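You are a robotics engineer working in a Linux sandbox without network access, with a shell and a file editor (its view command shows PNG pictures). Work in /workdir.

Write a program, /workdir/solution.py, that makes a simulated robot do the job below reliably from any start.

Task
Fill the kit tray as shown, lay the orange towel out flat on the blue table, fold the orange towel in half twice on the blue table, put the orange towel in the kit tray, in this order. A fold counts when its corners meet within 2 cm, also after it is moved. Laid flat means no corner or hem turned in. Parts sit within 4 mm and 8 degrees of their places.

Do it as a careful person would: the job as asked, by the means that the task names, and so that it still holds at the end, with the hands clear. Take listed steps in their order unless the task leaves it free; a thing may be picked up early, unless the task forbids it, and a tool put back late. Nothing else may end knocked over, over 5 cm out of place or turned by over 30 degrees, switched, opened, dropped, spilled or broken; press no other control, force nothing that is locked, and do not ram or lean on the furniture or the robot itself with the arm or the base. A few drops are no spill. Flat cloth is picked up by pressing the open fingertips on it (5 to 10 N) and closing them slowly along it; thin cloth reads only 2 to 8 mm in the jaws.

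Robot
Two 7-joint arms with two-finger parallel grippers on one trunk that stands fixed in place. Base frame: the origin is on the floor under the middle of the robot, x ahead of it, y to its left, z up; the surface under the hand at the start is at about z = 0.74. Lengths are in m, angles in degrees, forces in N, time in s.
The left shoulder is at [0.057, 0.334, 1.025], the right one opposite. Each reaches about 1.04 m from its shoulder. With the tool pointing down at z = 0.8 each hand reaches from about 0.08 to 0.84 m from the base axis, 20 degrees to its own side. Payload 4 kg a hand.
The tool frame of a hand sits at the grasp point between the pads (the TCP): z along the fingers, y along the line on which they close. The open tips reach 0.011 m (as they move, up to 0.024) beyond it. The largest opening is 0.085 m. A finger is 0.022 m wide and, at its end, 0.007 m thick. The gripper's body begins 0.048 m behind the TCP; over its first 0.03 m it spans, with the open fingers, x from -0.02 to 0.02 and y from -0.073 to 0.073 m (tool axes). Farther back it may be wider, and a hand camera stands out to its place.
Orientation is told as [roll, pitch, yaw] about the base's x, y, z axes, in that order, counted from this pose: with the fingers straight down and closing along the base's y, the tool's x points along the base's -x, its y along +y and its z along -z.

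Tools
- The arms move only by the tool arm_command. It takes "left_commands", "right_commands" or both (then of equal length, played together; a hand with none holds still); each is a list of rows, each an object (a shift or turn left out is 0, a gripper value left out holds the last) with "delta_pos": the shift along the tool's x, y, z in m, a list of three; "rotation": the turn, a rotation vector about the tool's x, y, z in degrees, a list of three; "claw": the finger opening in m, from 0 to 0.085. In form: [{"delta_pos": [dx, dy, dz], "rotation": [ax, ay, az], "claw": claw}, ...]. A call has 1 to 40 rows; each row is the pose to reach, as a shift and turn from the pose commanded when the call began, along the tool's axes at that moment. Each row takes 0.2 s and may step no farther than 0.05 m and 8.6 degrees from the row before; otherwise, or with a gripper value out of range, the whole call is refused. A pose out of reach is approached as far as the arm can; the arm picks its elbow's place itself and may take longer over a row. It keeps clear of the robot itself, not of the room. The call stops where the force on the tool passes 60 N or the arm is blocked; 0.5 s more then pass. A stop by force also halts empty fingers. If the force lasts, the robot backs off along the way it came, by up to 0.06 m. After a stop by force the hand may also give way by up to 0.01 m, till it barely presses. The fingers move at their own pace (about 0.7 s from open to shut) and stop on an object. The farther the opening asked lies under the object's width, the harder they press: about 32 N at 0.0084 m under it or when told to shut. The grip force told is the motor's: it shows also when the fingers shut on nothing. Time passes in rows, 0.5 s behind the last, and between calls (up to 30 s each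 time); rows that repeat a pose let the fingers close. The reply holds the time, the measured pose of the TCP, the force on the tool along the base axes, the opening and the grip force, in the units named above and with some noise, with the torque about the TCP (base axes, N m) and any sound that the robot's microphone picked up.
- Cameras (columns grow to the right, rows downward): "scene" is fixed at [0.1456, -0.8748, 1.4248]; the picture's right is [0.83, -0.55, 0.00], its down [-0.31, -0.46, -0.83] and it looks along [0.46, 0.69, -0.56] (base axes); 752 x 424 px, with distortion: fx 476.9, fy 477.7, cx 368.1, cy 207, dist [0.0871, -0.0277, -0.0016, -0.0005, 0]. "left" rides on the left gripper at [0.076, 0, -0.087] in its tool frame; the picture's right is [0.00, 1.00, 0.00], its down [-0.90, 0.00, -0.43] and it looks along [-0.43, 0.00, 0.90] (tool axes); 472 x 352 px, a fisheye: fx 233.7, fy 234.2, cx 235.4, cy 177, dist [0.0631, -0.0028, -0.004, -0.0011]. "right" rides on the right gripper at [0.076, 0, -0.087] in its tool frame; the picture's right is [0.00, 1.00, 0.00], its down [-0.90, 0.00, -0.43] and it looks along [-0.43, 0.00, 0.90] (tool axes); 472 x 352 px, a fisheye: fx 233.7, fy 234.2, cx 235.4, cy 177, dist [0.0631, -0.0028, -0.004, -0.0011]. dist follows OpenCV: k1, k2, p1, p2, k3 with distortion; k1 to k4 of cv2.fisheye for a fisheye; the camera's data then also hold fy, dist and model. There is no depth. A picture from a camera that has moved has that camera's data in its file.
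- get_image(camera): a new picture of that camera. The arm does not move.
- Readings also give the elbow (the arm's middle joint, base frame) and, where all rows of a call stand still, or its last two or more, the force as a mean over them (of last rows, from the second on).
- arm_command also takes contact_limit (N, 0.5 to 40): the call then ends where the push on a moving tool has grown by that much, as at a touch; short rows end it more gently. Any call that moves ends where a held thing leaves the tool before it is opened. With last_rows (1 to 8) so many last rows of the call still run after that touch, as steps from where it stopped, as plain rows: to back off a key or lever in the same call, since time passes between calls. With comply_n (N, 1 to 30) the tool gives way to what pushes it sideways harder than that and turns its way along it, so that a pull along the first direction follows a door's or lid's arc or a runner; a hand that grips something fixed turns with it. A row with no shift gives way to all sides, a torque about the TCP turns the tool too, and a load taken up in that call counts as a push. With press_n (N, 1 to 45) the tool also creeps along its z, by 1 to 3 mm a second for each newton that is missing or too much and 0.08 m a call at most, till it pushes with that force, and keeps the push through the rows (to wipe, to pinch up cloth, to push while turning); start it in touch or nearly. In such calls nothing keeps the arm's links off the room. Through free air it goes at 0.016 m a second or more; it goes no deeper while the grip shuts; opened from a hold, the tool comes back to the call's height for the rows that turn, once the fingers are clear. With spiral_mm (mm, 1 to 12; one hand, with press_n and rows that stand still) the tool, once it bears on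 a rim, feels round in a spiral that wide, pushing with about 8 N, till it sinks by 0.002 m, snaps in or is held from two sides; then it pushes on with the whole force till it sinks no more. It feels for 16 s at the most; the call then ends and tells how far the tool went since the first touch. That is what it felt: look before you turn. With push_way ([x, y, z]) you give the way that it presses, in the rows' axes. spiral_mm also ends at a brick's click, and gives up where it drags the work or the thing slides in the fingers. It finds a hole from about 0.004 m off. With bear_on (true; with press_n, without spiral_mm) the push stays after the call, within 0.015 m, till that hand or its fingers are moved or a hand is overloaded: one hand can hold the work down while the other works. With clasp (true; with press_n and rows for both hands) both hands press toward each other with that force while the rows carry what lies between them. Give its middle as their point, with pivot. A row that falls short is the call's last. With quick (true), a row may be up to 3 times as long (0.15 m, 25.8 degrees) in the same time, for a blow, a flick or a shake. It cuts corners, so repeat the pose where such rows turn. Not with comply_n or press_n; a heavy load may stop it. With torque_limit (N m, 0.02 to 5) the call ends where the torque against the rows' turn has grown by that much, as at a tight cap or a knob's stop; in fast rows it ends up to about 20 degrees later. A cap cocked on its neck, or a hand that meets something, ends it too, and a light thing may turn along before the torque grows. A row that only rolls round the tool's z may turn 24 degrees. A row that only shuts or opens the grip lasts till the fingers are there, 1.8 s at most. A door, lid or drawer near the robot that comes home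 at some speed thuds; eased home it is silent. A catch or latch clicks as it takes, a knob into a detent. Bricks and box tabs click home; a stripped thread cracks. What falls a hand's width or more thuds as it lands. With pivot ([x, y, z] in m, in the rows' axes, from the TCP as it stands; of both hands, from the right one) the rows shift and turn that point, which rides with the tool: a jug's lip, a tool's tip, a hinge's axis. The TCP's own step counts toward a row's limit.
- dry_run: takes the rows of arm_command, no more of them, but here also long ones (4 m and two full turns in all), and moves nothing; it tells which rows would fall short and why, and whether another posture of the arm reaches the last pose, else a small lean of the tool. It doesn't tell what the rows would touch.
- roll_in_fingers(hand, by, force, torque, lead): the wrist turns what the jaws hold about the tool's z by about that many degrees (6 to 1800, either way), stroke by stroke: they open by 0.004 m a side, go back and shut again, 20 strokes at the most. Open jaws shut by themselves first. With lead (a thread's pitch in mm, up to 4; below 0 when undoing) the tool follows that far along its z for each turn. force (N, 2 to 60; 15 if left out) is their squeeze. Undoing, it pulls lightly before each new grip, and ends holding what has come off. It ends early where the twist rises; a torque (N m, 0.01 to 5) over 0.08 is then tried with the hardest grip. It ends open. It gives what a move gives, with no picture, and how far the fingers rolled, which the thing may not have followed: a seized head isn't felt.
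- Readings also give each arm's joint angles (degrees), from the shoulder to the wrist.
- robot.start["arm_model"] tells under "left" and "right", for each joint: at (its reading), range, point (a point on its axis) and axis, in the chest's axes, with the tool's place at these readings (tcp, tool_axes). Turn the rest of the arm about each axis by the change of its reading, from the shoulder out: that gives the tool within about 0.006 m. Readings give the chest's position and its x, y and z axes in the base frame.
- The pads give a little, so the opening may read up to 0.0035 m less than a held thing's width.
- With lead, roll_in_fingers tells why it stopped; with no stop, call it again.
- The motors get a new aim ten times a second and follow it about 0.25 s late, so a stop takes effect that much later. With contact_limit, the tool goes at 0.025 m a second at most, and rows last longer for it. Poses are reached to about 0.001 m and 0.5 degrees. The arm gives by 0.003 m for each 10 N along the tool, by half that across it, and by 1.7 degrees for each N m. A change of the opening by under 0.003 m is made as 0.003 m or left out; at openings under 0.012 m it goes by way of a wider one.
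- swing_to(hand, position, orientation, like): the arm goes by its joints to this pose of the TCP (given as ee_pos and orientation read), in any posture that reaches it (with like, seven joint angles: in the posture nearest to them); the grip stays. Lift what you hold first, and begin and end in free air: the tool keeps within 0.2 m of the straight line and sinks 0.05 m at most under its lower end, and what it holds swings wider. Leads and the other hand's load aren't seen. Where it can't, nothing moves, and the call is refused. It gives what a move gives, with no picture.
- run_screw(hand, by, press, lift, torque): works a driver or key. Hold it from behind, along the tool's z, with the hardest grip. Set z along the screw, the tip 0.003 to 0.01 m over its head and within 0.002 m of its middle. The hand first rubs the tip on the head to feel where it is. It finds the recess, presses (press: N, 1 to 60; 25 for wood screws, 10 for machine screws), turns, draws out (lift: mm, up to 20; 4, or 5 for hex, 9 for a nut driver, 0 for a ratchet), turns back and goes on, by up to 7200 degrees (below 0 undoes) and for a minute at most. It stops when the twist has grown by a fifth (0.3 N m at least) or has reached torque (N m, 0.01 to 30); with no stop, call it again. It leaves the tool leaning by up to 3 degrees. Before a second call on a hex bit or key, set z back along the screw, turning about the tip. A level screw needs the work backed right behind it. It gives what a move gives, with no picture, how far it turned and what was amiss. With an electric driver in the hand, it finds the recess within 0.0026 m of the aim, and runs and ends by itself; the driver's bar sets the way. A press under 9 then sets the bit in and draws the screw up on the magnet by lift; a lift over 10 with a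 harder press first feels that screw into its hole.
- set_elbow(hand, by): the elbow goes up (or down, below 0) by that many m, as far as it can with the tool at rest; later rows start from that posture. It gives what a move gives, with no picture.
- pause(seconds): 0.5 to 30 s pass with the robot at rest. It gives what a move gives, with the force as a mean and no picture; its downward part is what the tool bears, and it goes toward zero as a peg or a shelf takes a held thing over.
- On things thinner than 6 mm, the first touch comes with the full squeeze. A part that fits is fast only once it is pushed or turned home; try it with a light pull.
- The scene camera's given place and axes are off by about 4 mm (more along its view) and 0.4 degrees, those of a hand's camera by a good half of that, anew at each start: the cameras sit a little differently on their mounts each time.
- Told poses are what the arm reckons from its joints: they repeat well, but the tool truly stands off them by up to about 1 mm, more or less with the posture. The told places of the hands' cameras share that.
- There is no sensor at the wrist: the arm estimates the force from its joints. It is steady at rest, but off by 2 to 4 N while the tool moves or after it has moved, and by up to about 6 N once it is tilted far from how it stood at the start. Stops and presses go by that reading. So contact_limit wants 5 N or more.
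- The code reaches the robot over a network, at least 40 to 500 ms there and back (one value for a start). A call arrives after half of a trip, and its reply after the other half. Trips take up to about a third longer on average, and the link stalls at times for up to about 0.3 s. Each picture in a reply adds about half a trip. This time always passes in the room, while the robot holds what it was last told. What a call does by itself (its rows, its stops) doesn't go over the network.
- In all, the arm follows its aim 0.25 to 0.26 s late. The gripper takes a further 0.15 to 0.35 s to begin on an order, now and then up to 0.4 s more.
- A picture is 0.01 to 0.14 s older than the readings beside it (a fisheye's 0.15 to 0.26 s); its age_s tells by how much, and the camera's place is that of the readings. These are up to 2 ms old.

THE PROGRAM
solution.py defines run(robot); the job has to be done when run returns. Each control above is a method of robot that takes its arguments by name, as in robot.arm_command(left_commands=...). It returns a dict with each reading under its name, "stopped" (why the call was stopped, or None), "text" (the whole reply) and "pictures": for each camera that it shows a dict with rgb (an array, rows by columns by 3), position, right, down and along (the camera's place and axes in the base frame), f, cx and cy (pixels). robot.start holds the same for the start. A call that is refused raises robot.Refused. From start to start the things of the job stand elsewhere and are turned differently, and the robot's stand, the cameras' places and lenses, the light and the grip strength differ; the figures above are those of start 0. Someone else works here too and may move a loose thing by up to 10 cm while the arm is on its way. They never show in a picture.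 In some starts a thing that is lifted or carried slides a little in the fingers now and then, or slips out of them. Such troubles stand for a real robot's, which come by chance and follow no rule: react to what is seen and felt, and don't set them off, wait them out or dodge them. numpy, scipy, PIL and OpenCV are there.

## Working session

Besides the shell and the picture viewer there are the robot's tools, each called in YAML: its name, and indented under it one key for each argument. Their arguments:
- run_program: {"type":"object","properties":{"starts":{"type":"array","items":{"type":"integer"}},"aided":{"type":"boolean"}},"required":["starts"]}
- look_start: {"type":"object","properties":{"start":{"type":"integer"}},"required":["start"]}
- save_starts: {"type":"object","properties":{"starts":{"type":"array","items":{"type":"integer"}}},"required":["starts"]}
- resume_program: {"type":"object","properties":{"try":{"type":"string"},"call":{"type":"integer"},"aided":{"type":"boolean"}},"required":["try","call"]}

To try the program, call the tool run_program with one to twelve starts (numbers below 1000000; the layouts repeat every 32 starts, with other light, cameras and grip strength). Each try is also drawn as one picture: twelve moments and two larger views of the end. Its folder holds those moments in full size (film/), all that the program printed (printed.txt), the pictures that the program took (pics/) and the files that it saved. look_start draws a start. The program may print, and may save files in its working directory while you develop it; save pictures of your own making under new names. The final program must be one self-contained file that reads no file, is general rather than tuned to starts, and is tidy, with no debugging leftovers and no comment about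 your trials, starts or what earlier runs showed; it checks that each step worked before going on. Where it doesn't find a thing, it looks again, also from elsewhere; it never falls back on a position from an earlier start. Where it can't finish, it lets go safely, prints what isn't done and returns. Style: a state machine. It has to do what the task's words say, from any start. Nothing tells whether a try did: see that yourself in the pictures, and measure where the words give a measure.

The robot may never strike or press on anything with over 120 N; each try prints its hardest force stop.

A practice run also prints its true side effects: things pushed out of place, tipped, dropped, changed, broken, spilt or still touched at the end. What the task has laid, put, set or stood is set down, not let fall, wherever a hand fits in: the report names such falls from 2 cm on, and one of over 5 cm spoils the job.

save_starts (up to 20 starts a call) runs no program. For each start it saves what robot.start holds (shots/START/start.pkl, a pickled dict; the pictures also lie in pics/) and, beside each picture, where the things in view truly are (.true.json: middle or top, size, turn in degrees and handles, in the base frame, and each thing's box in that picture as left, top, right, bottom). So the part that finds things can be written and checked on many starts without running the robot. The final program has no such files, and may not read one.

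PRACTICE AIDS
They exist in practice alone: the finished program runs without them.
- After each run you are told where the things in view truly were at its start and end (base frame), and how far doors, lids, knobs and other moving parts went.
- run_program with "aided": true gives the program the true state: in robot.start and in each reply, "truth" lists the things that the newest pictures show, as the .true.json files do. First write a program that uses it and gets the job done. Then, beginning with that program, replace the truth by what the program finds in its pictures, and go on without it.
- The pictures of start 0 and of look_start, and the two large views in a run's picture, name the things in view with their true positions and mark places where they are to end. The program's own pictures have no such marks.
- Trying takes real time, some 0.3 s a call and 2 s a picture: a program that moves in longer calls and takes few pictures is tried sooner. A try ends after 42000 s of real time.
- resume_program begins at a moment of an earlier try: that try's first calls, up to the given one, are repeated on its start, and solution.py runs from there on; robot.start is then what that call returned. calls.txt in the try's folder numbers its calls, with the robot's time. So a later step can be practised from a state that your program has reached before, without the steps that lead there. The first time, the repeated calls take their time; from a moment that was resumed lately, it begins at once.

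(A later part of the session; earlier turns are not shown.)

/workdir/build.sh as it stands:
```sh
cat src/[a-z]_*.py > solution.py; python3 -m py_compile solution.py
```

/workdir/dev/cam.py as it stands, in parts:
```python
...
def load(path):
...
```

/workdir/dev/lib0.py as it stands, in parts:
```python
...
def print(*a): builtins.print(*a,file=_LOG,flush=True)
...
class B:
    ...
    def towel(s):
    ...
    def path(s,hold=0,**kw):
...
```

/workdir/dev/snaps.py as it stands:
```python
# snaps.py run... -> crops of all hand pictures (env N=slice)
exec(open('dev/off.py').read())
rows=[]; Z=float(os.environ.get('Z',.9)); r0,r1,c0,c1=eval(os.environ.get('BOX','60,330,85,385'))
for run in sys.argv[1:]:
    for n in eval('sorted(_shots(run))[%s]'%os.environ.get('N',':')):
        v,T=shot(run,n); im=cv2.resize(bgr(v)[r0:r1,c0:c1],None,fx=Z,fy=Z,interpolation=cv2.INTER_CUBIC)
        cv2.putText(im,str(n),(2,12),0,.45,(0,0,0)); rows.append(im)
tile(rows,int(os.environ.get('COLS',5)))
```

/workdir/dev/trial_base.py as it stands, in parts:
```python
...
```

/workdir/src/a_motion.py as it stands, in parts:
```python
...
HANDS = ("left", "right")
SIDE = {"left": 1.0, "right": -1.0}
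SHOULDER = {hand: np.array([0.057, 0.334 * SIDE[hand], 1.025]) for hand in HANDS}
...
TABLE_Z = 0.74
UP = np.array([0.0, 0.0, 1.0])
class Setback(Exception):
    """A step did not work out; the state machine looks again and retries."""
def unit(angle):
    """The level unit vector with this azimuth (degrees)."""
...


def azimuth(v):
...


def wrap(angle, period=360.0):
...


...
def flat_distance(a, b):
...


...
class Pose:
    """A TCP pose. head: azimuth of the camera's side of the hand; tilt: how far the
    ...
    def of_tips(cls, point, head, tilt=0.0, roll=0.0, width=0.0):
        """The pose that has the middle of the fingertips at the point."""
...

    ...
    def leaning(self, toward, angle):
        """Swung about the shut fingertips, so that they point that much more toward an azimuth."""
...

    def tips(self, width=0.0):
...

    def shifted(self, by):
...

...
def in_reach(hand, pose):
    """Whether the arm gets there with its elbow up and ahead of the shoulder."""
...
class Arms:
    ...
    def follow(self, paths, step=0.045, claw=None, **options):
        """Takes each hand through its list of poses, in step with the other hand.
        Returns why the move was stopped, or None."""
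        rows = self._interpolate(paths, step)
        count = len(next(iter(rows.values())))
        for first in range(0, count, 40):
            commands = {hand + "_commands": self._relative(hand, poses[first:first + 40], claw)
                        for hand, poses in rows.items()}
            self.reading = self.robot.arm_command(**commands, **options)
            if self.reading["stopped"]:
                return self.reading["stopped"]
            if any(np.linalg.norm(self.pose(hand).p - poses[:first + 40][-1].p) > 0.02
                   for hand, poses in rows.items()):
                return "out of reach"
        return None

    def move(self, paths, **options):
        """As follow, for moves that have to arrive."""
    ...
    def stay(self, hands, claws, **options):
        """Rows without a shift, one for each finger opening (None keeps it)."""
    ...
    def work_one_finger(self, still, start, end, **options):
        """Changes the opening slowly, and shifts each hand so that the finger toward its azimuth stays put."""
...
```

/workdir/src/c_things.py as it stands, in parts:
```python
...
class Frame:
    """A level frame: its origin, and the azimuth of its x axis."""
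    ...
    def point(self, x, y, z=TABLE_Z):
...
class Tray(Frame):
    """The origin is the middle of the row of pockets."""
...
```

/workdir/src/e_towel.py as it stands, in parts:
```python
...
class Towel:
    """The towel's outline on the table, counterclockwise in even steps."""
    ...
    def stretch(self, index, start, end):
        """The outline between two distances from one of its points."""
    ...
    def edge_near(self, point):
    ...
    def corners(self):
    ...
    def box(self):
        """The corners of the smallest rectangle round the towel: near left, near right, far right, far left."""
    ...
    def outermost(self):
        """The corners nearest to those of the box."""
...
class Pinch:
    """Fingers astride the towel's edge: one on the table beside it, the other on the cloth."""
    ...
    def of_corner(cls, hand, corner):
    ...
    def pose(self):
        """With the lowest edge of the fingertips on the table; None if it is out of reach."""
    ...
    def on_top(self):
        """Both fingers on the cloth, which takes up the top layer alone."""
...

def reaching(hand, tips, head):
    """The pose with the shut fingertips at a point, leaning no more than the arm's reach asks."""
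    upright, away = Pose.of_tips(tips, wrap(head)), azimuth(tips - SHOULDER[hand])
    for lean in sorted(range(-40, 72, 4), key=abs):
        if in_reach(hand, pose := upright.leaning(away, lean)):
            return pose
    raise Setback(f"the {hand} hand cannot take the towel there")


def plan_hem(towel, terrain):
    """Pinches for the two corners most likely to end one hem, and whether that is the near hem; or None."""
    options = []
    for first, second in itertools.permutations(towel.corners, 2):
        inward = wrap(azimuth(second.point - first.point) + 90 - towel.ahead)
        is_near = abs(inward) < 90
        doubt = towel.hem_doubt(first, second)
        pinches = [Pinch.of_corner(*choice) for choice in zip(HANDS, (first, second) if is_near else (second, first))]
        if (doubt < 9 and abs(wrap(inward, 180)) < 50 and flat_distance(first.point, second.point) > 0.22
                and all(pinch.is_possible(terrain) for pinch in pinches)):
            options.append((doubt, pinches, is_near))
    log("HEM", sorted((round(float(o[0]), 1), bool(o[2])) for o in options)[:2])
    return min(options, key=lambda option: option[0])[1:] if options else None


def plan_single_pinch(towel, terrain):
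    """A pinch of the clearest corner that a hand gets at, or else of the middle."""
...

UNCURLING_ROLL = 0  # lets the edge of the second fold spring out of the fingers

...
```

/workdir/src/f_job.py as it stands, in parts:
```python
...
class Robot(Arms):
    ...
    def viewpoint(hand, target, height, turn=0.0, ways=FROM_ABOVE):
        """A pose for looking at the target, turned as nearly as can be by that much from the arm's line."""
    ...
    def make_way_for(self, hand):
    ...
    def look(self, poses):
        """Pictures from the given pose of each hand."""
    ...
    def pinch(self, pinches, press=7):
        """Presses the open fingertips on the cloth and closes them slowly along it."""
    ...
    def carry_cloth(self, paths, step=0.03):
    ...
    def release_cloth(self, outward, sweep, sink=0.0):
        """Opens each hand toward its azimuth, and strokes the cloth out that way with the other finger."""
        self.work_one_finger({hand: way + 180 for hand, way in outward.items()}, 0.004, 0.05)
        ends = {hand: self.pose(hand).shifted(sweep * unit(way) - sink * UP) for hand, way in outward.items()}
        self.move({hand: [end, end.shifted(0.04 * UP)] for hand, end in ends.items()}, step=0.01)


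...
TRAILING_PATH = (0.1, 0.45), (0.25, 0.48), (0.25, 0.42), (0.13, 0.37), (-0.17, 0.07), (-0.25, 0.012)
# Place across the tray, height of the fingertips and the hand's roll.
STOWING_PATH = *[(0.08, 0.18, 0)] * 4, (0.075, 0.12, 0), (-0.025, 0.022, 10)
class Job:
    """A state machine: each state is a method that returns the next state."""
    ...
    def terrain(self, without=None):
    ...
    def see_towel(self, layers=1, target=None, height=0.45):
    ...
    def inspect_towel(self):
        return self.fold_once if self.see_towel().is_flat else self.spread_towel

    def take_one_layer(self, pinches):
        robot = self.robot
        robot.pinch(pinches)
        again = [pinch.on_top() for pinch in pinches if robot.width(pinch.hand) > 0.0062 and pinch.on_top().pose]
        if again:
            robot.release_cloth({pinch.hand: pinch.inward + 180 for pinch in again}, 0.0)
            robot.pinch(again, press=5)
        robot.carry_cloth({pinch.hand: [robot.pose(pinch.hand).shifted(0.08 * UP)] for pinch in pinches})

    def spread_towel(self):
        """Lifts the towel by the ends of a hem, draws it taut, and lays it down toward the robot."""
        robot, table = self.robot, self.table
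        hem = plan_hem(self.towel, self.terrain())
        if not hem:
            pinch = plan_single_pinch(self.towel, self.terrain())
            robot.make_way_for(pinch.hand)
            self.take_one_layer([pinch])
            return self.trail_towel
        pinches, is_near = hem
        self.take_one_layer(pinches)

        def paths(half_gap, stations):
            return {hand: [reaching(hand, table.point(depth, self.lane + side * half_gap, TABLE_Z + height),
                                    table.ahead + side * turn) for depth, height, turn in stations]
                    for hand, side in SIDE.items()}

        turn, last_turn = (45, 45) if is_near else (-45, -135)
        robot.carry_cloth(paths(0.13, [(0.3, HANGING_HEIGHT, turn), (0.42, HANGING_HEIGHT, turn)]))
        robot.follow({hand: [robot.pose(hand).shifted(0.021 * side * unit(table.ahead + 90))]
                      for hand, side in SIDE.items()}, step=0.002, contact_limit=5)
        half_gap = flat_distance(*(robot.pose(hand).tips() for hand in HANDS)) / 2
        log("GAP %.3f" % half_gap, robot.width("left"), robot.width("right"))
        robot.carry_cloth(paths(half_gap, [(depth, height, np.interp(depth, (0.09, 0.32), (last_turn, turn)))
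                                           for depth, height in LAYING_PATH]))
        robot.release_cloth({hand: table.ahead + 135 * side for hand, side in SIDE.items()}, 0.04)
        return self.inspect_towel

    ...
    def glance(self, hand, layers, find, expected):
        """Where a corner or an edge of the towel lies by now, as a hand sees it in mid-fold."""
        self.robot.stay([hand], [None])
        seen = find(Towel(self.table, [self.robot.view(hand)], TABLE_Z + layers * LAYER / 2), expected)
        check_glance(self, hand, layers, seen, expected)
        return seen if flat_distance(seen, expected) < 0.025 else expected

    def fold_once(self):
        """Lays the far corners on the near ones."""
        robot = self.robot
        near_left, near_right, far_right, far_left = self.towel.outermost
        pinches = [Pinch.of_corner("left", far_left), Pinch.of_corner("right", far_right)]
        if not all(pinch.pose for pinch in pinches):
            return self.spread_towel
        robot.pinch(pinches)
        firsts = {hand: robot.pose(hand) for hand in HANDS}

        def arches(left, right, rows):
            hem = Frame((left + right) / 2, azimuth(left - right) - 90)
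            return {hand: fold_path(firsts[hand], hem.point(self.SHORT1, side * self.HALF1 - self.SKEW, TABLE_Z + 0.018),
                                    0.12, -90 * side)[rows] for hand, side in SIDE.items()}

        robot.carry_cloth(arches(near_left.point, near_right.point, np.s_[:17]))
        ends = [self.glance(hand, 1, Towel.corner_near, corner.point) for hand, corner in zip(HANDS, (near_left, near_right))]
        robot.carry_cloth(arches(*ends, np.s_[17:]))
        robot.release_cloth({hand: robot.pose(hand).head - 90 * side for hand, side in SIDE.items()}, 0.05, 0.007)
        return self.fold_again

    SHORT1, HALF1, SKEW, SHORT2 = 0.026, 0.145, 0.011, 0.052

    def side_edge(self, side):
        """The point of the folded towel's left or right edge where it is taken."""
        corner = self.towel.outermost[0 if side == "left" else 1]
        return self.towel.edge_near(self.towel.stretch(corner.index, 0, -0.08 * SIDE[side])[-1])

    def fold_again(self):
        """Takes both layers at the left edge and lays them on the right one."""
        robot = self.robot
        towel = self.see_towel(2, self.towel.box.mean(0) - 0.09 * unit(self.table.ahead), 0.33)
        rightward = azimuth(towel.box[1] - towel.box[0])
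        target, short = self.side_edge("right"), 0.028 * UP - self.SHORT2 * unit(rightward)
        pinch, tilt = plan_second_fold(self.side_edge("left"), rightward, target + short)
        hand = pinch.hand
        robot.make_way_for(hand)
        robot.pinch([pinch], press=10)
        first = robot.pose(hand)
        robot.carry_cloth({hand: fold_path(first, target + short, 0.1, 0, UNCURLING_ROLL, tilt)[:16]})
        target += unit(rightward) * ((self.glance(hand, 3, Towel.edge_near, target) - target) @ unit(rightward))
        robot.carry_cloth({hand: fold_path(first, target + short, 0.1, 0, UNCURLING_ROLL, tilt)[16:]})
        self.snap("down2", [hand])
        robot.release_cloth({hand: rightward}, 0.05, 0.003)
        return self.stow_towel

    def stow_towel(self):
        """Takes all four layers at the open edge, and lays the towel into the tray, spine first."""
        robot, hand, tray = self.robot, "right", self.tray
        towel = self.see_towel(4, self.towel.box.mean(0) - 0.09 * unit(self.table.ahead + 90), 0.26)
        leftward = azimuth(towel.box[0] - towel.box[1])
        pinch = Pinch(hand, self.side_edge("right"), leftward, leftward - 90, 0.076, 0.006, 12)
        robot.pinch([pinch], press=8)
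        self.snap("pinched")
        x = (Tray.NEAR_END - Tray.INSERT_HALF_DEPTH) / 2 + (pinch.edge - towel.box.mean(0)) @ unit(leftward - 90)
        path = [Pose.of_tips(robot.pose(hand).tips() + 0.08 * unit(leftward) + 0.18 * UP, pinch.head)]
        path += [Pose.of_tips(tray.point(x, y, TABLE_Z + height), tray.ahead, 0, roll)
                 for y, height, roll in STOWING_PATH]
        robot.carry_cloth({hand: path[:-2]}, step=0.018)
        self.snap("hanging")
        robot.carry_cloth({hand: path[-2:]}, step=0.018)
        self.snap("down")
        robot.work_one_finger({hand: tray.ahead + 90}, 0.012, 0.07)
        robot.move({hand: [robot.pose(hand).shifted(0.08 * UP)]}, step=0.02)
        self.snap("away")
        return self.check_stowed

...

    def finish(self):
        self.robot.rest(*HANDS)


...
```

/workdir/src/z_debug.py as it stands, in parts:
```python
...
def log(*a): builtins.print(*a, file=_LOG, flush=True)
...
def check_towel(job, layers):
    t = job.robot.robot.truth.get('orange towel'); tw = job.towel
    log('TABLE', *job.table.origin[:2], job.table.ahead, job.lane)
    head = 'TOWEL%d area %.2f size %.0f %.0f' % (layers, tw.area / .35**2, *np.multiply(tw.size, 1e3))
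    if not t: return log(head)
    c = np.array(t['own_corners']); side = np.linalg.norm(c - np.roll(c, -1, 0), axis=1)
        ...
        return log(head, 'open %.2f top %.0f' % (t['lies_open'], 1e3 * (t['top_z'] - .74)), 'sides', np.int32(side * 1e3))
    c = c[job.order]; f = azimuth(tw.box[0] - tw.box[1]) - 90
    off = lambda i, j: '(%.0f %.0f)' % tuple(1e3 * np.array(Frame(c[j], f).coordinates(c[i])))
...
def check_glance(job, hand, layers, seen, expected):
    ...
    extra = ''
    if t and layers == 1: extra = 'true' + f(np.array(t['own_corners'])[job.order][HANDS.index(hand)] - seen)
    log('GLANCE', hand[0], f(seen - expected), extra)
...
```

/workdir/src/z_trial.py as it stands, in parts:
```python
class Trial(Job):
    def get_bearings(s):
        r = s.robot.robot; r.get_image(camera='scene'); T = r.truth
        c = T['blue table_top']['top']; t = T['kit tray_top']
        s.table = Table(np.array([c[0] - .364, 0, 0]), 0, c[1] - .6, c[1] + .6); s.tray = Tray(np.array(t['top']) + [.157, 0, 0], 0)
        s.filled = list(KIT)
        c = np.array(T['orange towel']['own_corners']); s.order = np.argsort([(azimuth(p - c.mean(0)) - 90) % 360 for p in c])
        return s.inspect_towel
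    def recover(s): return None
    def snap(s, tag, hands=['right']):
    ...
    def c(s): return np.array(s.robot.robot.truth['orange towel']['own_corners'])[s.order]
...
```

View /workdir/view/a.png

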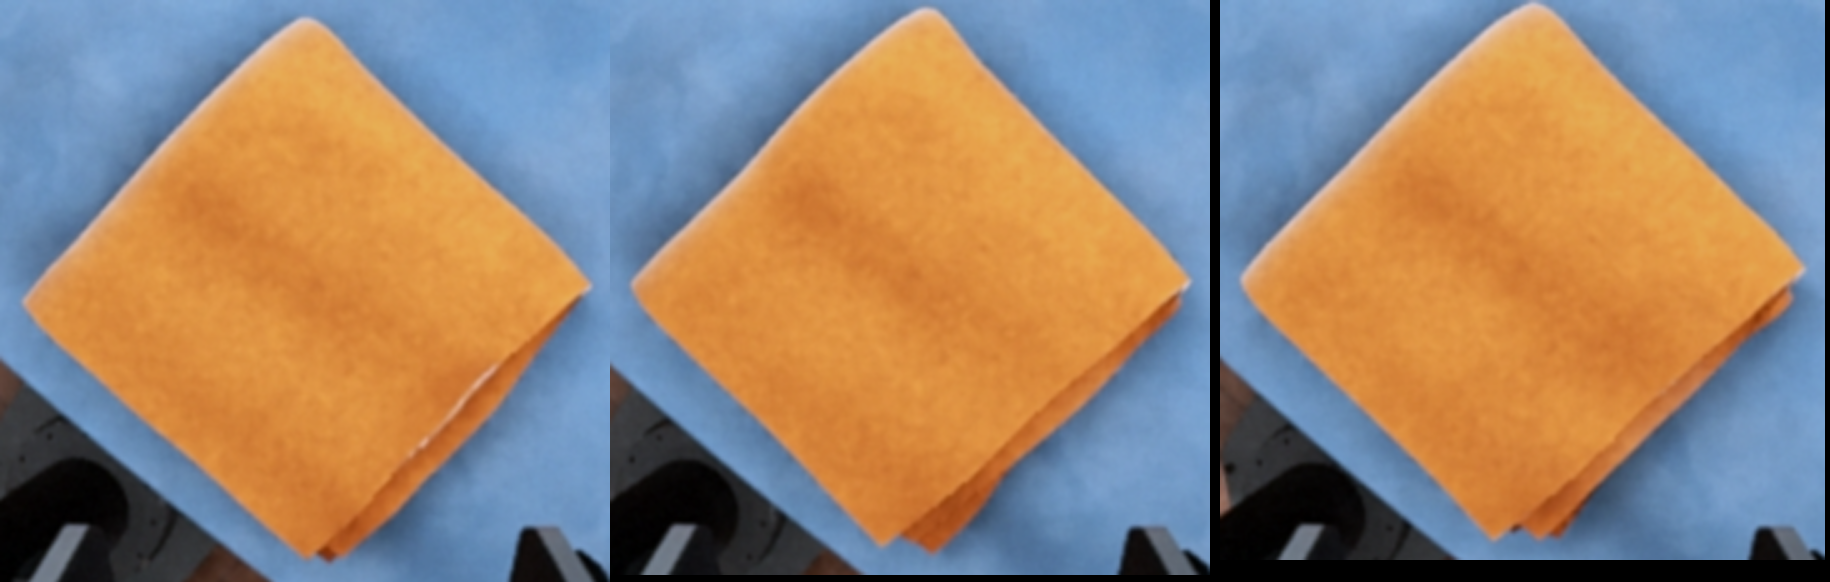

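```bash
cd /workdir && mkdir -p old && cp -r src old/src_034
python3 - <<'E'
p='src/f_job.py'; s=open(p).read()
a=s.index("    def fold_once"); b=s.index("    def fold_again")
s=s[:a]+'''    def fold_once(self):
        """Lifts the near corners, which draws the far hem into easy reach, and lays them on its corners."""
        robot = self.robot
        near_left, near_right, far_right, far_left = self.towel.outermost
        robot.pinch([Pinch(hand, corner.point, corner.inward, wrap(corner.inward - 90 * SIDE[hand]))
                     for hand, corner in zip(HANDS, (near_left, near_right))])

        def paths(left, right, stations):
            hem = Frame((left + right) / 2, azimuth(left - right) - 90)
            return {hand: [reaching(hand, hem.point(-short, side * self.HALF1 - self.SKEW, TABLE_Z + height),
                                    hem.ahead + side * turn) for short, height, turn in stations]
                    for hand, side in SIDE.items()}

        ends = [corner.point - 0.14 * unit(self.table.ahead) for corner in (far_left, far_right)]
        robot.carry_cloth(paths(*ends, FIRST_FOLD[:-2]))
        ends = [self.glance(hand, 1, Towel.corner_near, end) for hand, end in zip(HANDS, ends)]
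        robot.carry_cloth(paths(*ends, FIRST_FOLD[-2:]), step=0.02)
        robot.release_cloth({hand: robot.pose(hand).head + 90 * side for hand, side in SIDE.items()}, 0.05, 0.007)
        return self.fold_again

    HALF1, SKEW, SHORT2, AT2, AT4 = 0.145, 0.011, 0.052, 0.07, 0.06

    def side_edge(self, side, at):
        """The point of the folded towel's left or right edge where it is taken."""
        corner = self.towel.outermost[3 if side == "left" else 2]
        return self.towel.edge_near(self.towel.stretch(corner.index, 0, at * SIDE[side])[-1])

'''+s[b:]
s=s.replace('''self.side_edge("right"), 0.028''','''self.side_edge("right", self.AT2), 0.028''').replace('self.side_edge("left")','self.side_edge("left", self.AT2)').replace('self.side_edge("right")','self.side_edge("right", self.AT4)')
s=s.replace("flat_distance(seen, expected) < 0.025","flat_distance(seen, expected) < 0.04")
s=s.replace("self.towel.box.mean(0) - 0.09 * unit(self.table.ahead), 0.33","self.towel.box.mean(0) - 0.05 * unit(self.table.ahead), 0.33")
s=s.replace('''# Place across the tray''','''# Distance short of the far hem, height of the fingertips and the left hand's turn.
FIRST_FOLD = (0.18, 0.06, -135), (0.2, 0.18, -100), (0.14, 0.15, -80), (0.08, 0.1, -65), (0.04, 0.05, -52), (0.026, 0.018, -45)
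# Place across the tray''')
s=s.replace('''        robot.work_one_finger({hand: tray.ahead + 90}, 0.012, 0.07)
''','''        robot.stay([hand], [None] * 3, press_n=8)
        robot.work_one_finger({hand: tray.ahead + 90}, 0.012, 0.07, press_n=8)
''')
s=s.replace('''        self.snap("down2", [hand])
''','').replace('''        self.snap("pinched")
''','').replace('''        self.snap("away")
''','')
s=s.replace('''        robot.carry_cloth({hand: path[:-2]}, step=0.018)
        self.snap("hanging")
        robot.carry_cloth({hand: path[-2:]}, step=0.018)
        self.snap("down")
''','''        robot.carry_cloth({hand: path}, step=0.018)
''')
open(p,'w').write(s)
p='src/z_debug.py'; s=open(p).read()
s=s.replace("c = c[job.order]; f =","c = c[job.order][::-1]; f =").replace("[job.order][HANDS.index(hand)]","[job.order][3 - HANDS.index(hand)]")
open(p,'w').write(s)
E
cp dev/trial_base.py src/z_trial.py; sh build.sh
```

```text
(no output)
```

resume_program:
  try: "027_start3"
  call: 214
  aided: true

```text
start 3: the program ran to its end; ended at 583 s after 40 calls; force stops 0; side effects: none; picture: runs/035_start3/film.png
truly, at the start (base frame, m): gloss bottle middle [0.447, 0.126, 0.798], turned 71.0 degrees; rain repellent bottle middle [0.419, 0.006, 0.783], turned 79.0 degrees; scent vial middle [0.717, 0.179, 0.773], turned -66.0 degrees; wax pot middle [0.499, 0.312, 0.764], turned 93.0 degrees; applicator block middle [0.456, 0.218, 0.766], turned -31.0 degrees; orange towel middle [0.59, 0.073, 0.76], its own corners [[0.64, 0.145, 0.743], [0.676, 0.006, 0.746], [0.58, -0.06, 0.743], [0.502, 0.189, 0.743]], 35% lying open; blue table top [0.744, -0.11, 0.74], turned -90.0 degrees; kit tray top [0.545, -0.445, 0.744], turned -90.0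 degrees
truly, at the end (base frame, m): gloss bottle middle [0.701, -0.35, 0.806], turned 26.0 degrees; rain repellent bottle middle [0.702, -0.398, 0.791], turned -56.0 degrees; scent vial middle [0.701, -0.438, 0.781], turned -20.0 degrees; wax pot middle [0.701, -0.49, 0.772], turned 78.0 degrees; applicator block middle [0.7, -0.547, 0.774], turned -90.0 degrees; orange towel middle [0.547, -0.072, 0.752], its own corners [[0.629, -0.146, 0.761], [0.629, -0.159, 0.743], [0.631, -0.155, 0.748], [0.622, -0.157, 0.754]], 26% lying open; blue table top [0.744, -0.11, 0.74], turned -90.0 degrees; kit tray top [0.544, -0.446, 0.744], turned -90.0 degrees; kit tray middle [0.579, -0.446, 0.756], turned -90.0 degrees; wheel nut middle [0.49, -1.05, 0.755], turned -90.0 degrees; wheel nut middle [0.585, -1.04, 0.755], turned -90.0 degrees
```

```bash
cd /workdir; grep -h -E "TOWEL|GLANCE|SNAP|GRIP|SETB" runs/035*/log.txt | sed 's/  */ /g'; rm -f view/a.png; COLS=6 python3 dev/snaps.py 035_start3
```

```text
TOWEL1 area 0.98 size 350 350 open 1.00 top 12 sides [346 342 334 340]
GRIP [0.0044, 0.0032]
GLANCE l (15 5) true(3 -3)
GLANCE r (21 3) true(-1 1)
TOWEL2 area 0.50 size 358 176 L (-6 -14) R (2 4) top 23
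GRIP [0.0131]
GLANCE l (0 7) 
SETBACK a move ended early (out of reach)
```

View /workdir/view/a.png

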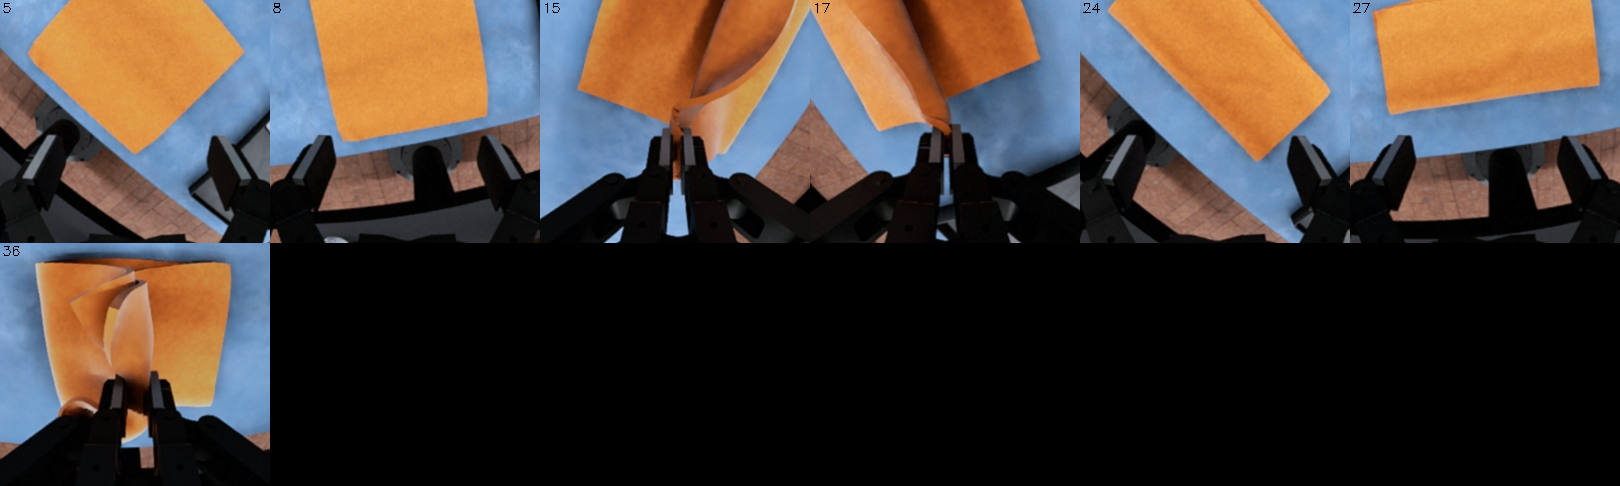

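```bash
cd /workdir && python3 - <<'E'
import json,glob,collections
c=collections.Counter()
for n in range(32):
    f=glob.glob(f'shots/{n}/**/*scene*.true.json',recursive=True)[0]; T=json.load(open(f)); T=T if isinstance(T,list) else T.get('things',T)
    t=[x for x in T if x['name']=='blue table'][0]; c[(tuple(t['top'][:2]),t['yaw'])]+=1
    if n==2:
        for x in T: print(x['name'],x.get('top',x.get('centre')),x.get('yaw'),x.get('size'))
print(sorted(c.items()))
E
```

```text
gloss bottle [0.215, 0.9, 0.798] 161.0 [0.038, 0.038, 0.117]
rain repellent bottle [0.469, 0.489, 0.783] -78.0 [0.032, 0.032, 0.086]
scent vial [0.322, 0.701, 0.773] 36.0 [0.022, 0.022, 0.066]
wax pot [0.195, 0.57, 0.764] -96.0 [0.052, 0.052, 0.048]
applicator block [0.245, 0.761, 0.766] 176.0 [0.028, 0.042, 0.052]
orange towel [0.495, 0.636, 0.76] None None
blue table [0.674, 0.59, 0.74] -45.0 [1.28, 0.728]
kit tray [0.771, 0.212, 0.744] -45.0 [0.242, 0.24]
[(((0.674, 0.59), -45.0), 1), (((0.744, -0.21), -90.0), 1), (((0.744, -0.16), -90.0), 4), (((0.744, -0.11), -90.0), 8), (((0.744, -0.06), -90.0), 2), (((0.744, -0.01), -90.0), 2), (((0.744, 0.04), -90.0), 1), (((0.794, -0.16), -90.0), 2), (((0.794, -0.11), -90.0), 1), (((0.794, -0.06), -90.0), 5), (((0.794, -0.01), -90.0), 2), (((0.844, -0.11), -90.0), 2), (((0.844, -0.01), -90.0), 1)]
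```

```bash
cd /workdir
python3 - <<'E'
p='src/e_towel.py'; s=open(p).read()
s=s[:s.index("UNCURLING_ROLL =")].rstrip()+"\n"
a=s.index("def reaching"); b=s.index("def plan_hem")
s=s[:a]+'''def reaching(hand, tips, head):
    """The pose with the shut fingertips at a point, leaning no more than the arm's reach asks.
    A plain tilt is preferred, as it keeps both fingertips level."""
    upright, away = Pose.of_tips(tips, wrap(head)), azimuth(tips - SHOULDER[hand])
    for lean in sorted(range(-60, 104, 4), key=abs):
        for pose in upright.leaning(head, np.clip(lean, -32, 32)), upright.leaning(away, lean / 1.5):
            if in_reach(hand, pose):
                return pose
    raise Setback(f"the {hand} hand cannot take the towel there")


'''+s[b:]
open(p,'w').write(s)

p='src/f_job.py'; s=open(p).read()
s=s.replace('''        ends = {hand: self.pose(hand).shifted(sweep * unit(way) - sink * UP) for hand, way in outward.items()}
''','''        ends = {hand: reaching(hand, self.pose(hand).tips() + sweep * unit(way) - sink * UP, self.pose(hand).head)
                for hand, way in outward.items()}
''')
a=s.index("    def spread_towel"); b=s.index("        def paths(half_gap")
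s=s[:a]+'''    def pick_towel_up(self):
        """Takes the towel by the ends of a hem if one shows, else by a single corner."""
        if hem := plan_hem(self.towel, self.terrain()):
            self.take_one_layer(hem)
            return self.spread_towel
        pinch = plan_single_pinch(self.towel, self.terrain())
        self.robot.make_way_for(pinch.hand)
        self.take_one_layer([pinch])
        return self.trail_towel

    def undo_first_fold(self):
        far_right, far_left = self.towel.outermost[2:]
        self.take_one_layer([Pinch.of_corner(*choice).on_top() for choice in zip(HANDS, (far_left, far_right))])
        return self.spread_towel

    def undo_both_folds(self):
        self.take_one_layer([Pinch.of_corner("right", self.towel.outermost[2]).on_top()])
        return self.trail_towel

    def spread_towel(self):
        """Lets the towel hang, draws its hem taut, and lays it down toward the robot."""
        robot, table = self.robot, self.table
        is_near = wrap(robot.pose("left").head - robot.pose("right").head) > 0

'''+s[b:]
s=s.replace("is_flat else self.spread_towel","is_flat else self.pick_towel_up")
s=s.replace("        robot.pinch(pinches)\n        again","        robot.pinch(pinches, press=7 if pinches[0].slope else 5)\n        again")
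a=s.index("    def fold_again"); b=s.index("    def finish")
s=s[:a]+'''    def close_up(self, corners):
        robot = self.robot
        views = robot.look({hand: robot.viewpoint(hand, corner.point, 0.17) for hand, corner in corners.items()})
        log("CLOSE", len(views))
        return views

    def check_first_fold(self):
        towel = self.see_towel(2, self.towel.box.mean(0) - 0.04 * unit(self.table.ahead), 0.33)
        self.close_up({"left": towel.outermost[3], "right": towel.outermost[2]})
        return self.fold_again

    def fold_again(self):
        """Takes both layers at the left edge and lays them on the right one."""
        robot, hand = self.robot, "left"
        rightward = azimuth(self.towel.box[2] - self.towel.box[3])
        pinch = Pinch(hand, self.side_edge("left", self.AT2), rightward, rightward + 90, 0.056, 0.008, 9)
        robot.make_way_for(hand)
        robot.pinch([pinch], press=10)

        def path(edge, stations):
            return {hand: [reaching(hand, edge - short * unit(rightward) + height * UP, pinch.head)
                           for short, height in stations]}

        target = self.side_edge("right", self.AT2)
        robot.carry_cloth(path(target, SECOND_FOLD[:-2]), step=0.02)
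        shift = (self.glance(hand, 3, Towel.edge_near, target) - target) @ unit(rightward)
        robot.carry_cloth(path(target + shift * unit(rightward), SECOND_FOLD[-2:]), step=0.02)
        robot.release_cloth({hand: rightward}, 0.045, 0.003)
        return self.check_second_fold

    def check_second_fold(self):
        towel = self.see_towel(4, self.towel.box.mean(0) - 0.11 * unit(self.table.ahead + 90), 0.28)
        self.close_up({"right": towel.outermost[2]})
        return self.stow_towel

    def stow_towel(self):
        """Takes all four layers at the open edge, and lays the towel into the tray, spine first."""
        robot, hand, tray, box = self.robot, "right", self.tray, self.towel.box
        leftward = azimuth(box[0] - box[1])
        pinch = Pinch(hand, self.side_edge("right", self.AT4), leftward, leftward - 90, self.OPEN4, 0.006, 12)
        robot.pinch([pinch], press=8)
        x = (Tray.NEAR_END - Tray.INSERT_HALF_DEPTH) / 2 + (pinch.edge - box.mean(0)) @ unit(leftward - 90)
        path = [reaching(hand, robot.pose(hand).tips() + 0.08 * unit(leftward) + 0.18 * UP, pinch.head)]
        path += [Pose.of_tips(tray.point(x, y, TABLE_Z + height), tray.ahead, 0, roll)
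                 for y, height, roll in STOWING_PATH]
        robot.carry_cloth({hand: path}, step=0.018)
        robot.stay([hand], [None] * 3, press_n=8)
        robot.work_one_finger({hand: tray.ahead + 90}, 0.012, 0.07, press_n=8)
        robot.move({hand: [robot.pose(hand).shifted(0.08 * UP)]}, step=0.02)
        return self.check_stowed

    OPEN4 = 0.076

    def check_stowed(self):
        towel = self.see_towel(5, self.tray.point(-0.16, 0.0), 0.28)
        self.close_up({"right": towel.outermost[2]})
        return self.finish

'''+s[b:]
s=s.replace("0.05, 0.007)\n        return self.fold_again","0.05, 0.007)\n        return self.check_first_fold")
s=s.replace("HALF1, SKEW, SHORT2, AT2, AT4 = 0.145, 0.011, 0.052, 0.07, 0.06","HALF1, SKEW, AT2, AT4 = 0.145, 0.011, 0.07, 0.06")
s=s.replace('''# Place across the tray''','''# Distance short of the right edge and height of the fingertips.
SECOND_FOLD = (0.28, 0.045), (0.23, 0.1), (0.17, 0.118), (0.11, 0.1), (0.065, 0.06), (0.046, 0.028)
# Place across the tray''')
open(p,'w').write(s)
p='src/e_towel.py'; s=open(p).read()
s=s.replace("key=lambda option: option[0])[1:] if options","key=lambda option: option[0])[1] if options").replace(", and whether that is the near hem; or None.",", or None.")
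open(p,'w').write(s)
open('src/z_trial.py','w').write('''class Trial(Job):
    cycles = looks = 0
    def finish(s):
        s.cycles += 1; s.AT4 = (.06, .08, .045)[s.cycles % 3]; s.OPEN4 = (.076, .076, .066)[s.cycles % 3]
        return s.undo_both_folds if s.cycles < 3 else Job.finish(s)
    def inspect_towel(s):
        s.looks += 1
        return Job.inspect_towel(s) if s.looks < 13 else None
''')
E
sh build.sh
```

```text
(no output)
```

run_program:
  starts: [26,16,8,9,11,14,15,17]
  aided: true

```text
start 26: the program ran to its end; ended at 1423 s after 586 calls; force stops 0; side effects: none; picture: runs/036_start26/film.png
truly, at the start (base frame, m): gloss bottle middle [0.648, 0.336, 0.798], turned 19.0 degrees; rain repellent bottle middle [0.733, 0.221, 0.783], turned -126.0 degrees; scent vial middle [0.492, 0.215, 0.773], turned -178.0 degrees; wax pot middle [0.548, 0.293, 0.764], turned 170.0 degrees; applicator block middle [0.718, 0.338, 0.766], turned 46.0 degrees; orange towel middle [0.739, 0.081, 0.759], its own corners [[0.779, 0.163, 0.743], [0.833, 0.027, 0.749], [0.762, -0.043, 0.743], [0.625, 0.218, 0.743]], 35% lying open; blue table top [0.844, -0.11, 0.74], turned -90.0 degrees; kit tray top [0.645, -0.445, 0.744], turned -90.0 degrees
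truly, at the end (base frame, m): gloss bottle middle [0.803, -0.347, 0.806], turned -26.0 degrees; rain repellent bottle middle [0.804, -0.395, 0.791], turned -115.0 degrees; scent vial middle [0.803, -0.435, 0.781], turned -178.0 degrees; wax pot middle [0.804, -0.486, 0.772], turned 66.0 degrees; applicator block middle [0.805, -0.543, 0.774], turned 90.0 degrees; orange towel middle [0.664, 0.125, 0.745], its own corners [[0.882, 0.086, 0.743], [0.615, -0.118, 0.743], [0.611, 0.191, 0.743], [0.688, 0.368, 0.752]], 86% lying open; blue table top [0.844, -0.11, 0.74], turned -90.0 degrees; kit tray top [0.646, -0.445, 0.744], turned -90.0 degrees; folded t-shirt middle [0.715, 0.878, 0.769], turned -89.0 degrees

start 16: the program ran to its end; ended at 1398 s after 573 calls; force stops 0; side effects: none; picture: runs/036_start16/film.png
truly, at the start (base frame, m): gloss bottle middle [0.517, 0.497, 0.798], turned -119.0 degrees; rain repellent bottle middle [0.601, 0.395, 0.783], turned -161.0 degrees; scent vial middle [0.721, 0.452, 0.773], turned -92.0 degrees; wax pot middle [0.7, 0.385, 0.764], turned -12.0 degrees; applicator block middle [0.495, 0.307, 0.766], turned 150.0 degrees; orange towel middle [0.719, 0.194, 0.76], its own corners [[0.757, 0.282, 0.744], [0.819, 0.148, 0.746], [0.757, 0.075, 0.743], [0.593, 0.315, 0.743]], 35% lying open; blue table top [0.794, -0.01, 0.74], turned -90.0 degrees; kit tray top [0.595, -0.345, 0.744], turned -90.0 degrees; kit tray middle [0.63, -0.345, 0.756], turned -90.0 degrees
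truly, at the end (base frame, m): gloss bottle middle [0.752, -0.251, 0.806], turned -175.0 degrees; rain repellent bottle middle [0.753, -0.297, 0.791], turned -155.0 degrees; scent vial middle [0.754, -0.339, 0.781], turned -116.0 degrees; wax pot middle [0.753, -0.391, 0.772], turned -139.0 degrees; applicator block middle [0.752, -0.448, 0.774], turned 90.0 degrees; orange towel middle [0.597, -0.331, 0.762], its own corners [[0.657, -0.416, 0.747], [0.646, -0.406, 0.747], [0.675, -0.404, 0.774], [0.666, -0.419, 0.758]], 23% lying open; blue table top [0.794, -0.01, 0.74], turned -90.0 degrees; kit tray top [0.596, -0.347, 0.744], turned -90.0 degrees; wheel nut middle [0.54, -0.95, 0.755], turned -90.0 degrees; wheel nut middle [0.635, -0.94, 0.755], turned -90.0 degrees; folded t-shirt middle [0.661, 0.968, 0.749], turned -91.0 degrees

start 8: the program ran to its end; ended at 206 s after 115 calls; force stops 0; side effects: none; picture: runs/036_start8/film.png
truly, at the start (base frame, m): gloss bottle middle [0.502, 0.279, 0.798], turned 49.0 degrees; rain repellent bottle middle [0.43, 0.351, 0.783], turned 128.0 degrees; scent vial middle [0.435, -0.001, 0.773], turned -130.0 degrees; wax pot middle [0.428, 0.185, 0.764], turned 45.0 degrees; applicator block middle [0.713, 0.226, 0.766], turned -174.0 degrees; orange towel middle [0.647, 0.055, 0.76], its own corners [[0.697, 0.145, 0.745], [0.744, 0.004, 0.743], [0.683, -0.07, 0.743], [0.518, 0.176, 0.743]], 35% lying open; blue table top [0.744, -0.11, 0.74], turned -90.0 degrees; kit tray top [0.545, -0.445, 0.744], turned -90.0 degrees
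truly, at the end (base frame, m): gloss bottle middle [0.704, -0.349, 0.806], turned -11.0 degrees; rain repellent bottle middle [0.704, -0.396, 0.791], turned 157.0 degrees; scent vial middle [0.435, -0.001, 0.773], turned -130.0 degrees; wax pot middle [0.428, 0.185, 0.764], turned 45.0 degrees; applicator block middle [0.713, 0.226, 0.766], turned -174.0 degrees; orange towel middle [0.647, 0.055, 0.76], its own corners [[0.697, 0.145, 0.745], [0.744, 0.004, 0.743], [0.683, -0.07, 0.743], [0.518, 0.176, 0.743]], 35% lying open; blue table top [0.744, -0.11, 0.74], turned -90.0 degrees; kit tray top [0.546, -0.445, 0.744], turned -90.0 degrees; kit tray middle [0.581, -0.445, 0.756], turned -90.0 degrees; folded t-shirt middle [0.615, 0.878, 0.769], turned -89.0 degrees; folded t-shirt middle [0.611, 0.868, 0.749], turned -91.0 degrees

start 9: the program ran to its end; ended at 1339 s after 587 calls; force stops 0; side effects: none; picture: runs/036_start9/film.png
truly, at the start (base frame, m): gloss bottle middle [0.555, 0.437, 0.798], turned -23.0 degrees; rain repellent bottle middle [0.452, 0.219, 0.783], turned -95.0 degrees; scent vial middle [0.448, 0.324, 0.773], turned 136.0 degrees; wax pot middle [0.416, 0.029, 0.764], turned 95.0 degrees; applicator block middle [0.647, 0.226, 0.766], turned -175.0 degrees; orange towel middle [0.628, 0.052, 0.76], its own corners [[0.67, 0.138, 0.744], [0.726, 0.0, 0.744], [0.638, -0.09, 0.758], [0.52, 0.183, 0.743]], 35% lying open; blue table top [0.744, -0.11, 0.74], turned -90.0 degrees; kit tray top [0.545, -0.445, 0.744], turned -90.0 degrees
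truly, at the end (base frame, m): gloss bottle middle [0.702, -0.347, 0.806], turned -118.0 degrees; rain repellent bottle middle [0.702, -0.397, 0.791], turned 115.0 degrees; scent vial middle [0.703, -0.437, 0.781], turned 167.0 degrees; wax pot middle [0.702, -0.489, 0.772], turned -9.0 degrees; applicator block middle [0.703, -0.544, 0.774], turned 90.0 degrees; orange towel middle [0.572, -0.002, 0.743], its own corners [[0.708, -0.175, 0.743], [0.707, 0.172, 0.743], [0.402, 0.168, 0.749], [0.403, -0.171, 0.743]], 95% lying open; blue table top [0.744, -0.11, 0.74], turned -90.0 degrees; kit tray top [0.545, -0.445, 0.744], turned -90.0 degrees; kit tray middle [0.58, -0.445, 0.756], turned -90.0 degrees

start 11: the program ran to its end; ended at 1086 s after 475 calls; force stops 0; side effects: none; picture: runs/036_start11/film.png
truly, at the start (base frame, m): gloss bottle middle [0.476, 0.16, 0.798], turned -176.0 degrees; rain repellent bottle middle [0.718, 0.434, 0.783], turned -135.0 degrees; scent vial middle [0.625, 0.462, 0.773], turned -76.0 degrees; wax pot middle [0.52, 0.34, 0.764], turned -53.0 degrees; applicator block middle [0.517, 0.249, 0.766], turned -134.0 degrees; orange towel middle [0.679, 0.124, 0.76], its own corners [[0.727, 0.196, 0.744], [0.765, 0.055, 0.744], [0.653, -0.015, 0.752], [0.59, 0.248, 0.743]], 36% lying open; blue table top [0.794, -0.06, 0.74], turned -90.0 degrees; kit tray top [0.595, -0.395, 0.744], turned -90.0 degrees
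truly, at the end (base frame, m): gloss bottle middle [0.697, -0.072, 0.806], turned 117.0 degrees; rain repellent bottle middle [0.682, -0.118, 0.791], turned 180.0 degrees; scent vial middle [0.669, -0.155, 0.781], turned -61.0 degrees; wax pot middle [0.653, -0.205, 0.772], turned -86.0 degrees; applicator block middle [0.635, -0.258, 0.774], turned -109.0 degrees; orange towel middle [0.643, 0.289, 0.75], its own corners [[0.664, 0.235, 0.743], [0.616, 0.061, 0.743], [0.502, 0.25, 0.751], [0.636, 0.477, 0.744]], 59% lying open; blue table top [0.794, -0.06, 0.74], turned -90.0 degrees; kit tray top [0.517, -0.113, 0.744], turned -109.0 degrees; wheel nut middle [0.54, -1.0, 0.755], turned -90.0 degrees; folded t-shirt middle [0.665, 0.928, 0.769], turned -89.0 degrees; folded t-shirt middle [0.661, 0.918, 0.749], turned -91.0 degrees; wheel nut middle [0.635, -0.99, 0.755], turned -90.0 degrees

start 14: the program ran to its end; ended at 1554 s after 630 calls; force stops 0; side effects: none; picture: runs/036_start14/film.png
truly, at the start (base frame, m): gloss bottle middle [0.485, -0.045, 0.798], turned -96.0 degrees; rain repellent bottle middle [0.72, 0.401, 0.783], turned 45.0 degrees; scent vial middle [0.511, 0.31, 0.773], turned 19.0 degrees; wax pot middle [0.674, 0.282, 0.764], turned 23.0 degrees; applicator block middle [0.603, 0.214, 0.766], turned -167.0 degrees; orange towel middle [0.634, 0.036, 0.76], its own corners [[0.698, 0.1, 0.745], [0.712, -0.045, 0.744], [0.601, -0.1, 0.757], [0.564, 0.162, 0.743]], 35% lying open; blue table top [0.744, -0.11, 0.74], turned -90.0 degrees; kit tray top [0.545, -0.445, 0.744], turned -90.0 degrees
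truly, at the end (base frame, m): gloss bottle middle [0.702, -0.348, 0.806], turned -126.0 degrees; rain repellent bottle middle [0.702, -0.397, 0.791], turned -119.0 degrees; scent vial middle [0.701, -0.436, 0.781], turned 49.0 degrees; wax pot middle [0.701, -0.489, 0.772], turned -109.0 degrees; applicator block middle [0.701, -0.544, 0.774], turned 90.0 degrees; orange towel middle [0.55, -0.423, 0.758], its own corners [[0.59, -0.517, 0.758], [0.628, -0.5, 0.767], [0.62, -0.521, 0.747], [0.617, -0.51, 0.753]], 26% lying open; blue table top [0.744, -0.11, 0.74], turned -90.0 degrees; kit tray top [0.545, -0.445, 0.744], turned -90.0 degrees; folded t-shirt middle [0.615, 0.878, 0.769], turned -89.0 degrees; folded t-shirt middle [0.611, 0.868, 0.749], turned -91.0 degrees; wheel nut middle [0.49, -1.05, 0.755], turned -90.0 degrees; wheel nut middle [0.585, -1.04, 0.755], turned -90.0 degrees

start 15: the program ran to its end; ended at 1642 s after 593 calls; force stops 0; side effects: none; picture: runs/036_start15/film.png
truly, at the start (base frame, m): gloss bottle middle [0.513, 0.045, 0.798], turned 87.0 degrees; rain repellent bottle middle [0.501, 0.458, 0.783], turned -32.0 degrees; scent vial middle [0.589, 0.422, 0.773], turned -170.0 degrees; wax pot middle [0.491, 0.214, 0.764], turned 89.0 degrees; applicator block middle [0.698, 0.484, 0.766], turned -35.0 degrees; orange towel middle [0.671, 0.072, 0.76], its own corners [[0.719, 0.143, 0.744], [0.756, 0.001, 0.744], [0.656, -0.064, 0.743], [0.579, 0.229, 0.743]], 36% lying open; blue table top [0.794, -0.06, 0.74], turned -90.0 degrees; kit tray top [0.595, -0.395, 0.744], turned -90.0 degrees
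truly, at the end (base frame, m): gloss bottle middle [0.753, -0.3, 0.806], turned 41.0 degrees; rain repellent bottle middle [0.752, -0.347, 0.791], turned -57.0 degrees; scent vial middle [0.753, -0.387, 0.781], turned -179.0 degrees; wax pot middle [0.752, -0.439, 0.772], turned -16.0 degrees; applicator block middle [0.753, -0.495, 0.774], turned 90.0 degrees; orange towel middle [0.576, 0.026, 0.75], its own corners [[0.45, 0.209, 0.758], [0.748, 0.048, 0.743], [0.498, -0.09, 0.749], [0.474, 0.078, 0.743]], 48% lying open; blue table top [0.794, -0.06, 0.74], turned -90.0 degrees; kit tray top [0.595, -0.396, 0.744], turned -90.0 degrees; kit tray middle [0.63, -0.396, 0.756], turned -90.0 degrees

start 17: the program ran to its end; ended at 1353 s after 566 calls; force stops 0; side effects: none; picture: runs/036_start17/film.png
truly, at the start (base frame, m): gloss bottle middle [0.651, 0.308, 0.798], turned -83.0 degrees; rain repellent bottle middle [0.529, 0.196, 0.783], turned 178.0 degrees; scent vial middle [0.717, 0.123, 0.773], turned -160.0 degrees; wax pot middle [0.503, 0.105, 0.764], turned -97.0 degrees; applicator block middle [0.739, 0.393, 0.766], turned -135.0 degrees; orange towel middle [0.706, -0.001, 0.76], its own corners [[0.722, 0.058, 0.743], [0.811, -0.032, 0.748], [0.75, -0.125, 0.743], [0.57, 0.11, 0.743]], 35% lying open; blue table top [0.794, -0.16, 0.74], turned -90.0 degrees; kit tray top [0.595, -0.495, 0.744], turned -90.0 degrees; kit tray middle [0.63, -0.495, 0.756], turned -90.0 degrees
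truly, at the end (base frame, m): gloss bottle middle [0.752, -0.395, 0.806], turned -128.0 degrees; rain repellent bottle middle [0.754, -0.443, 0.791], turned -166.0 degrees; scent vial middle [0.753, -0.485, 0.781], turned -130.0 degrees; wax pot middle [0.754, -0.536, 0.772], turned 158.0 degrees; applicator block middle [0.755, -0.592, 0.774], turned 90.0 degrees; orange towel middle [0.498, 0.042, 0.749], its own corners [[0.577, 0.218, 0.743], [0.535, 0.186, 0.748], [0.543, -0.132, 0.743], [0.515, -0.097, 0.743]], 46% lying open; blue table top [0.794, -0.16, 0.74], turned -90.0 degrees; kit tray top [0.596, -0.493, 0.744], turned -90.0 degrees; kit tray middle [0.631, -0.493, 0.756], turned -90.0 degrees
```

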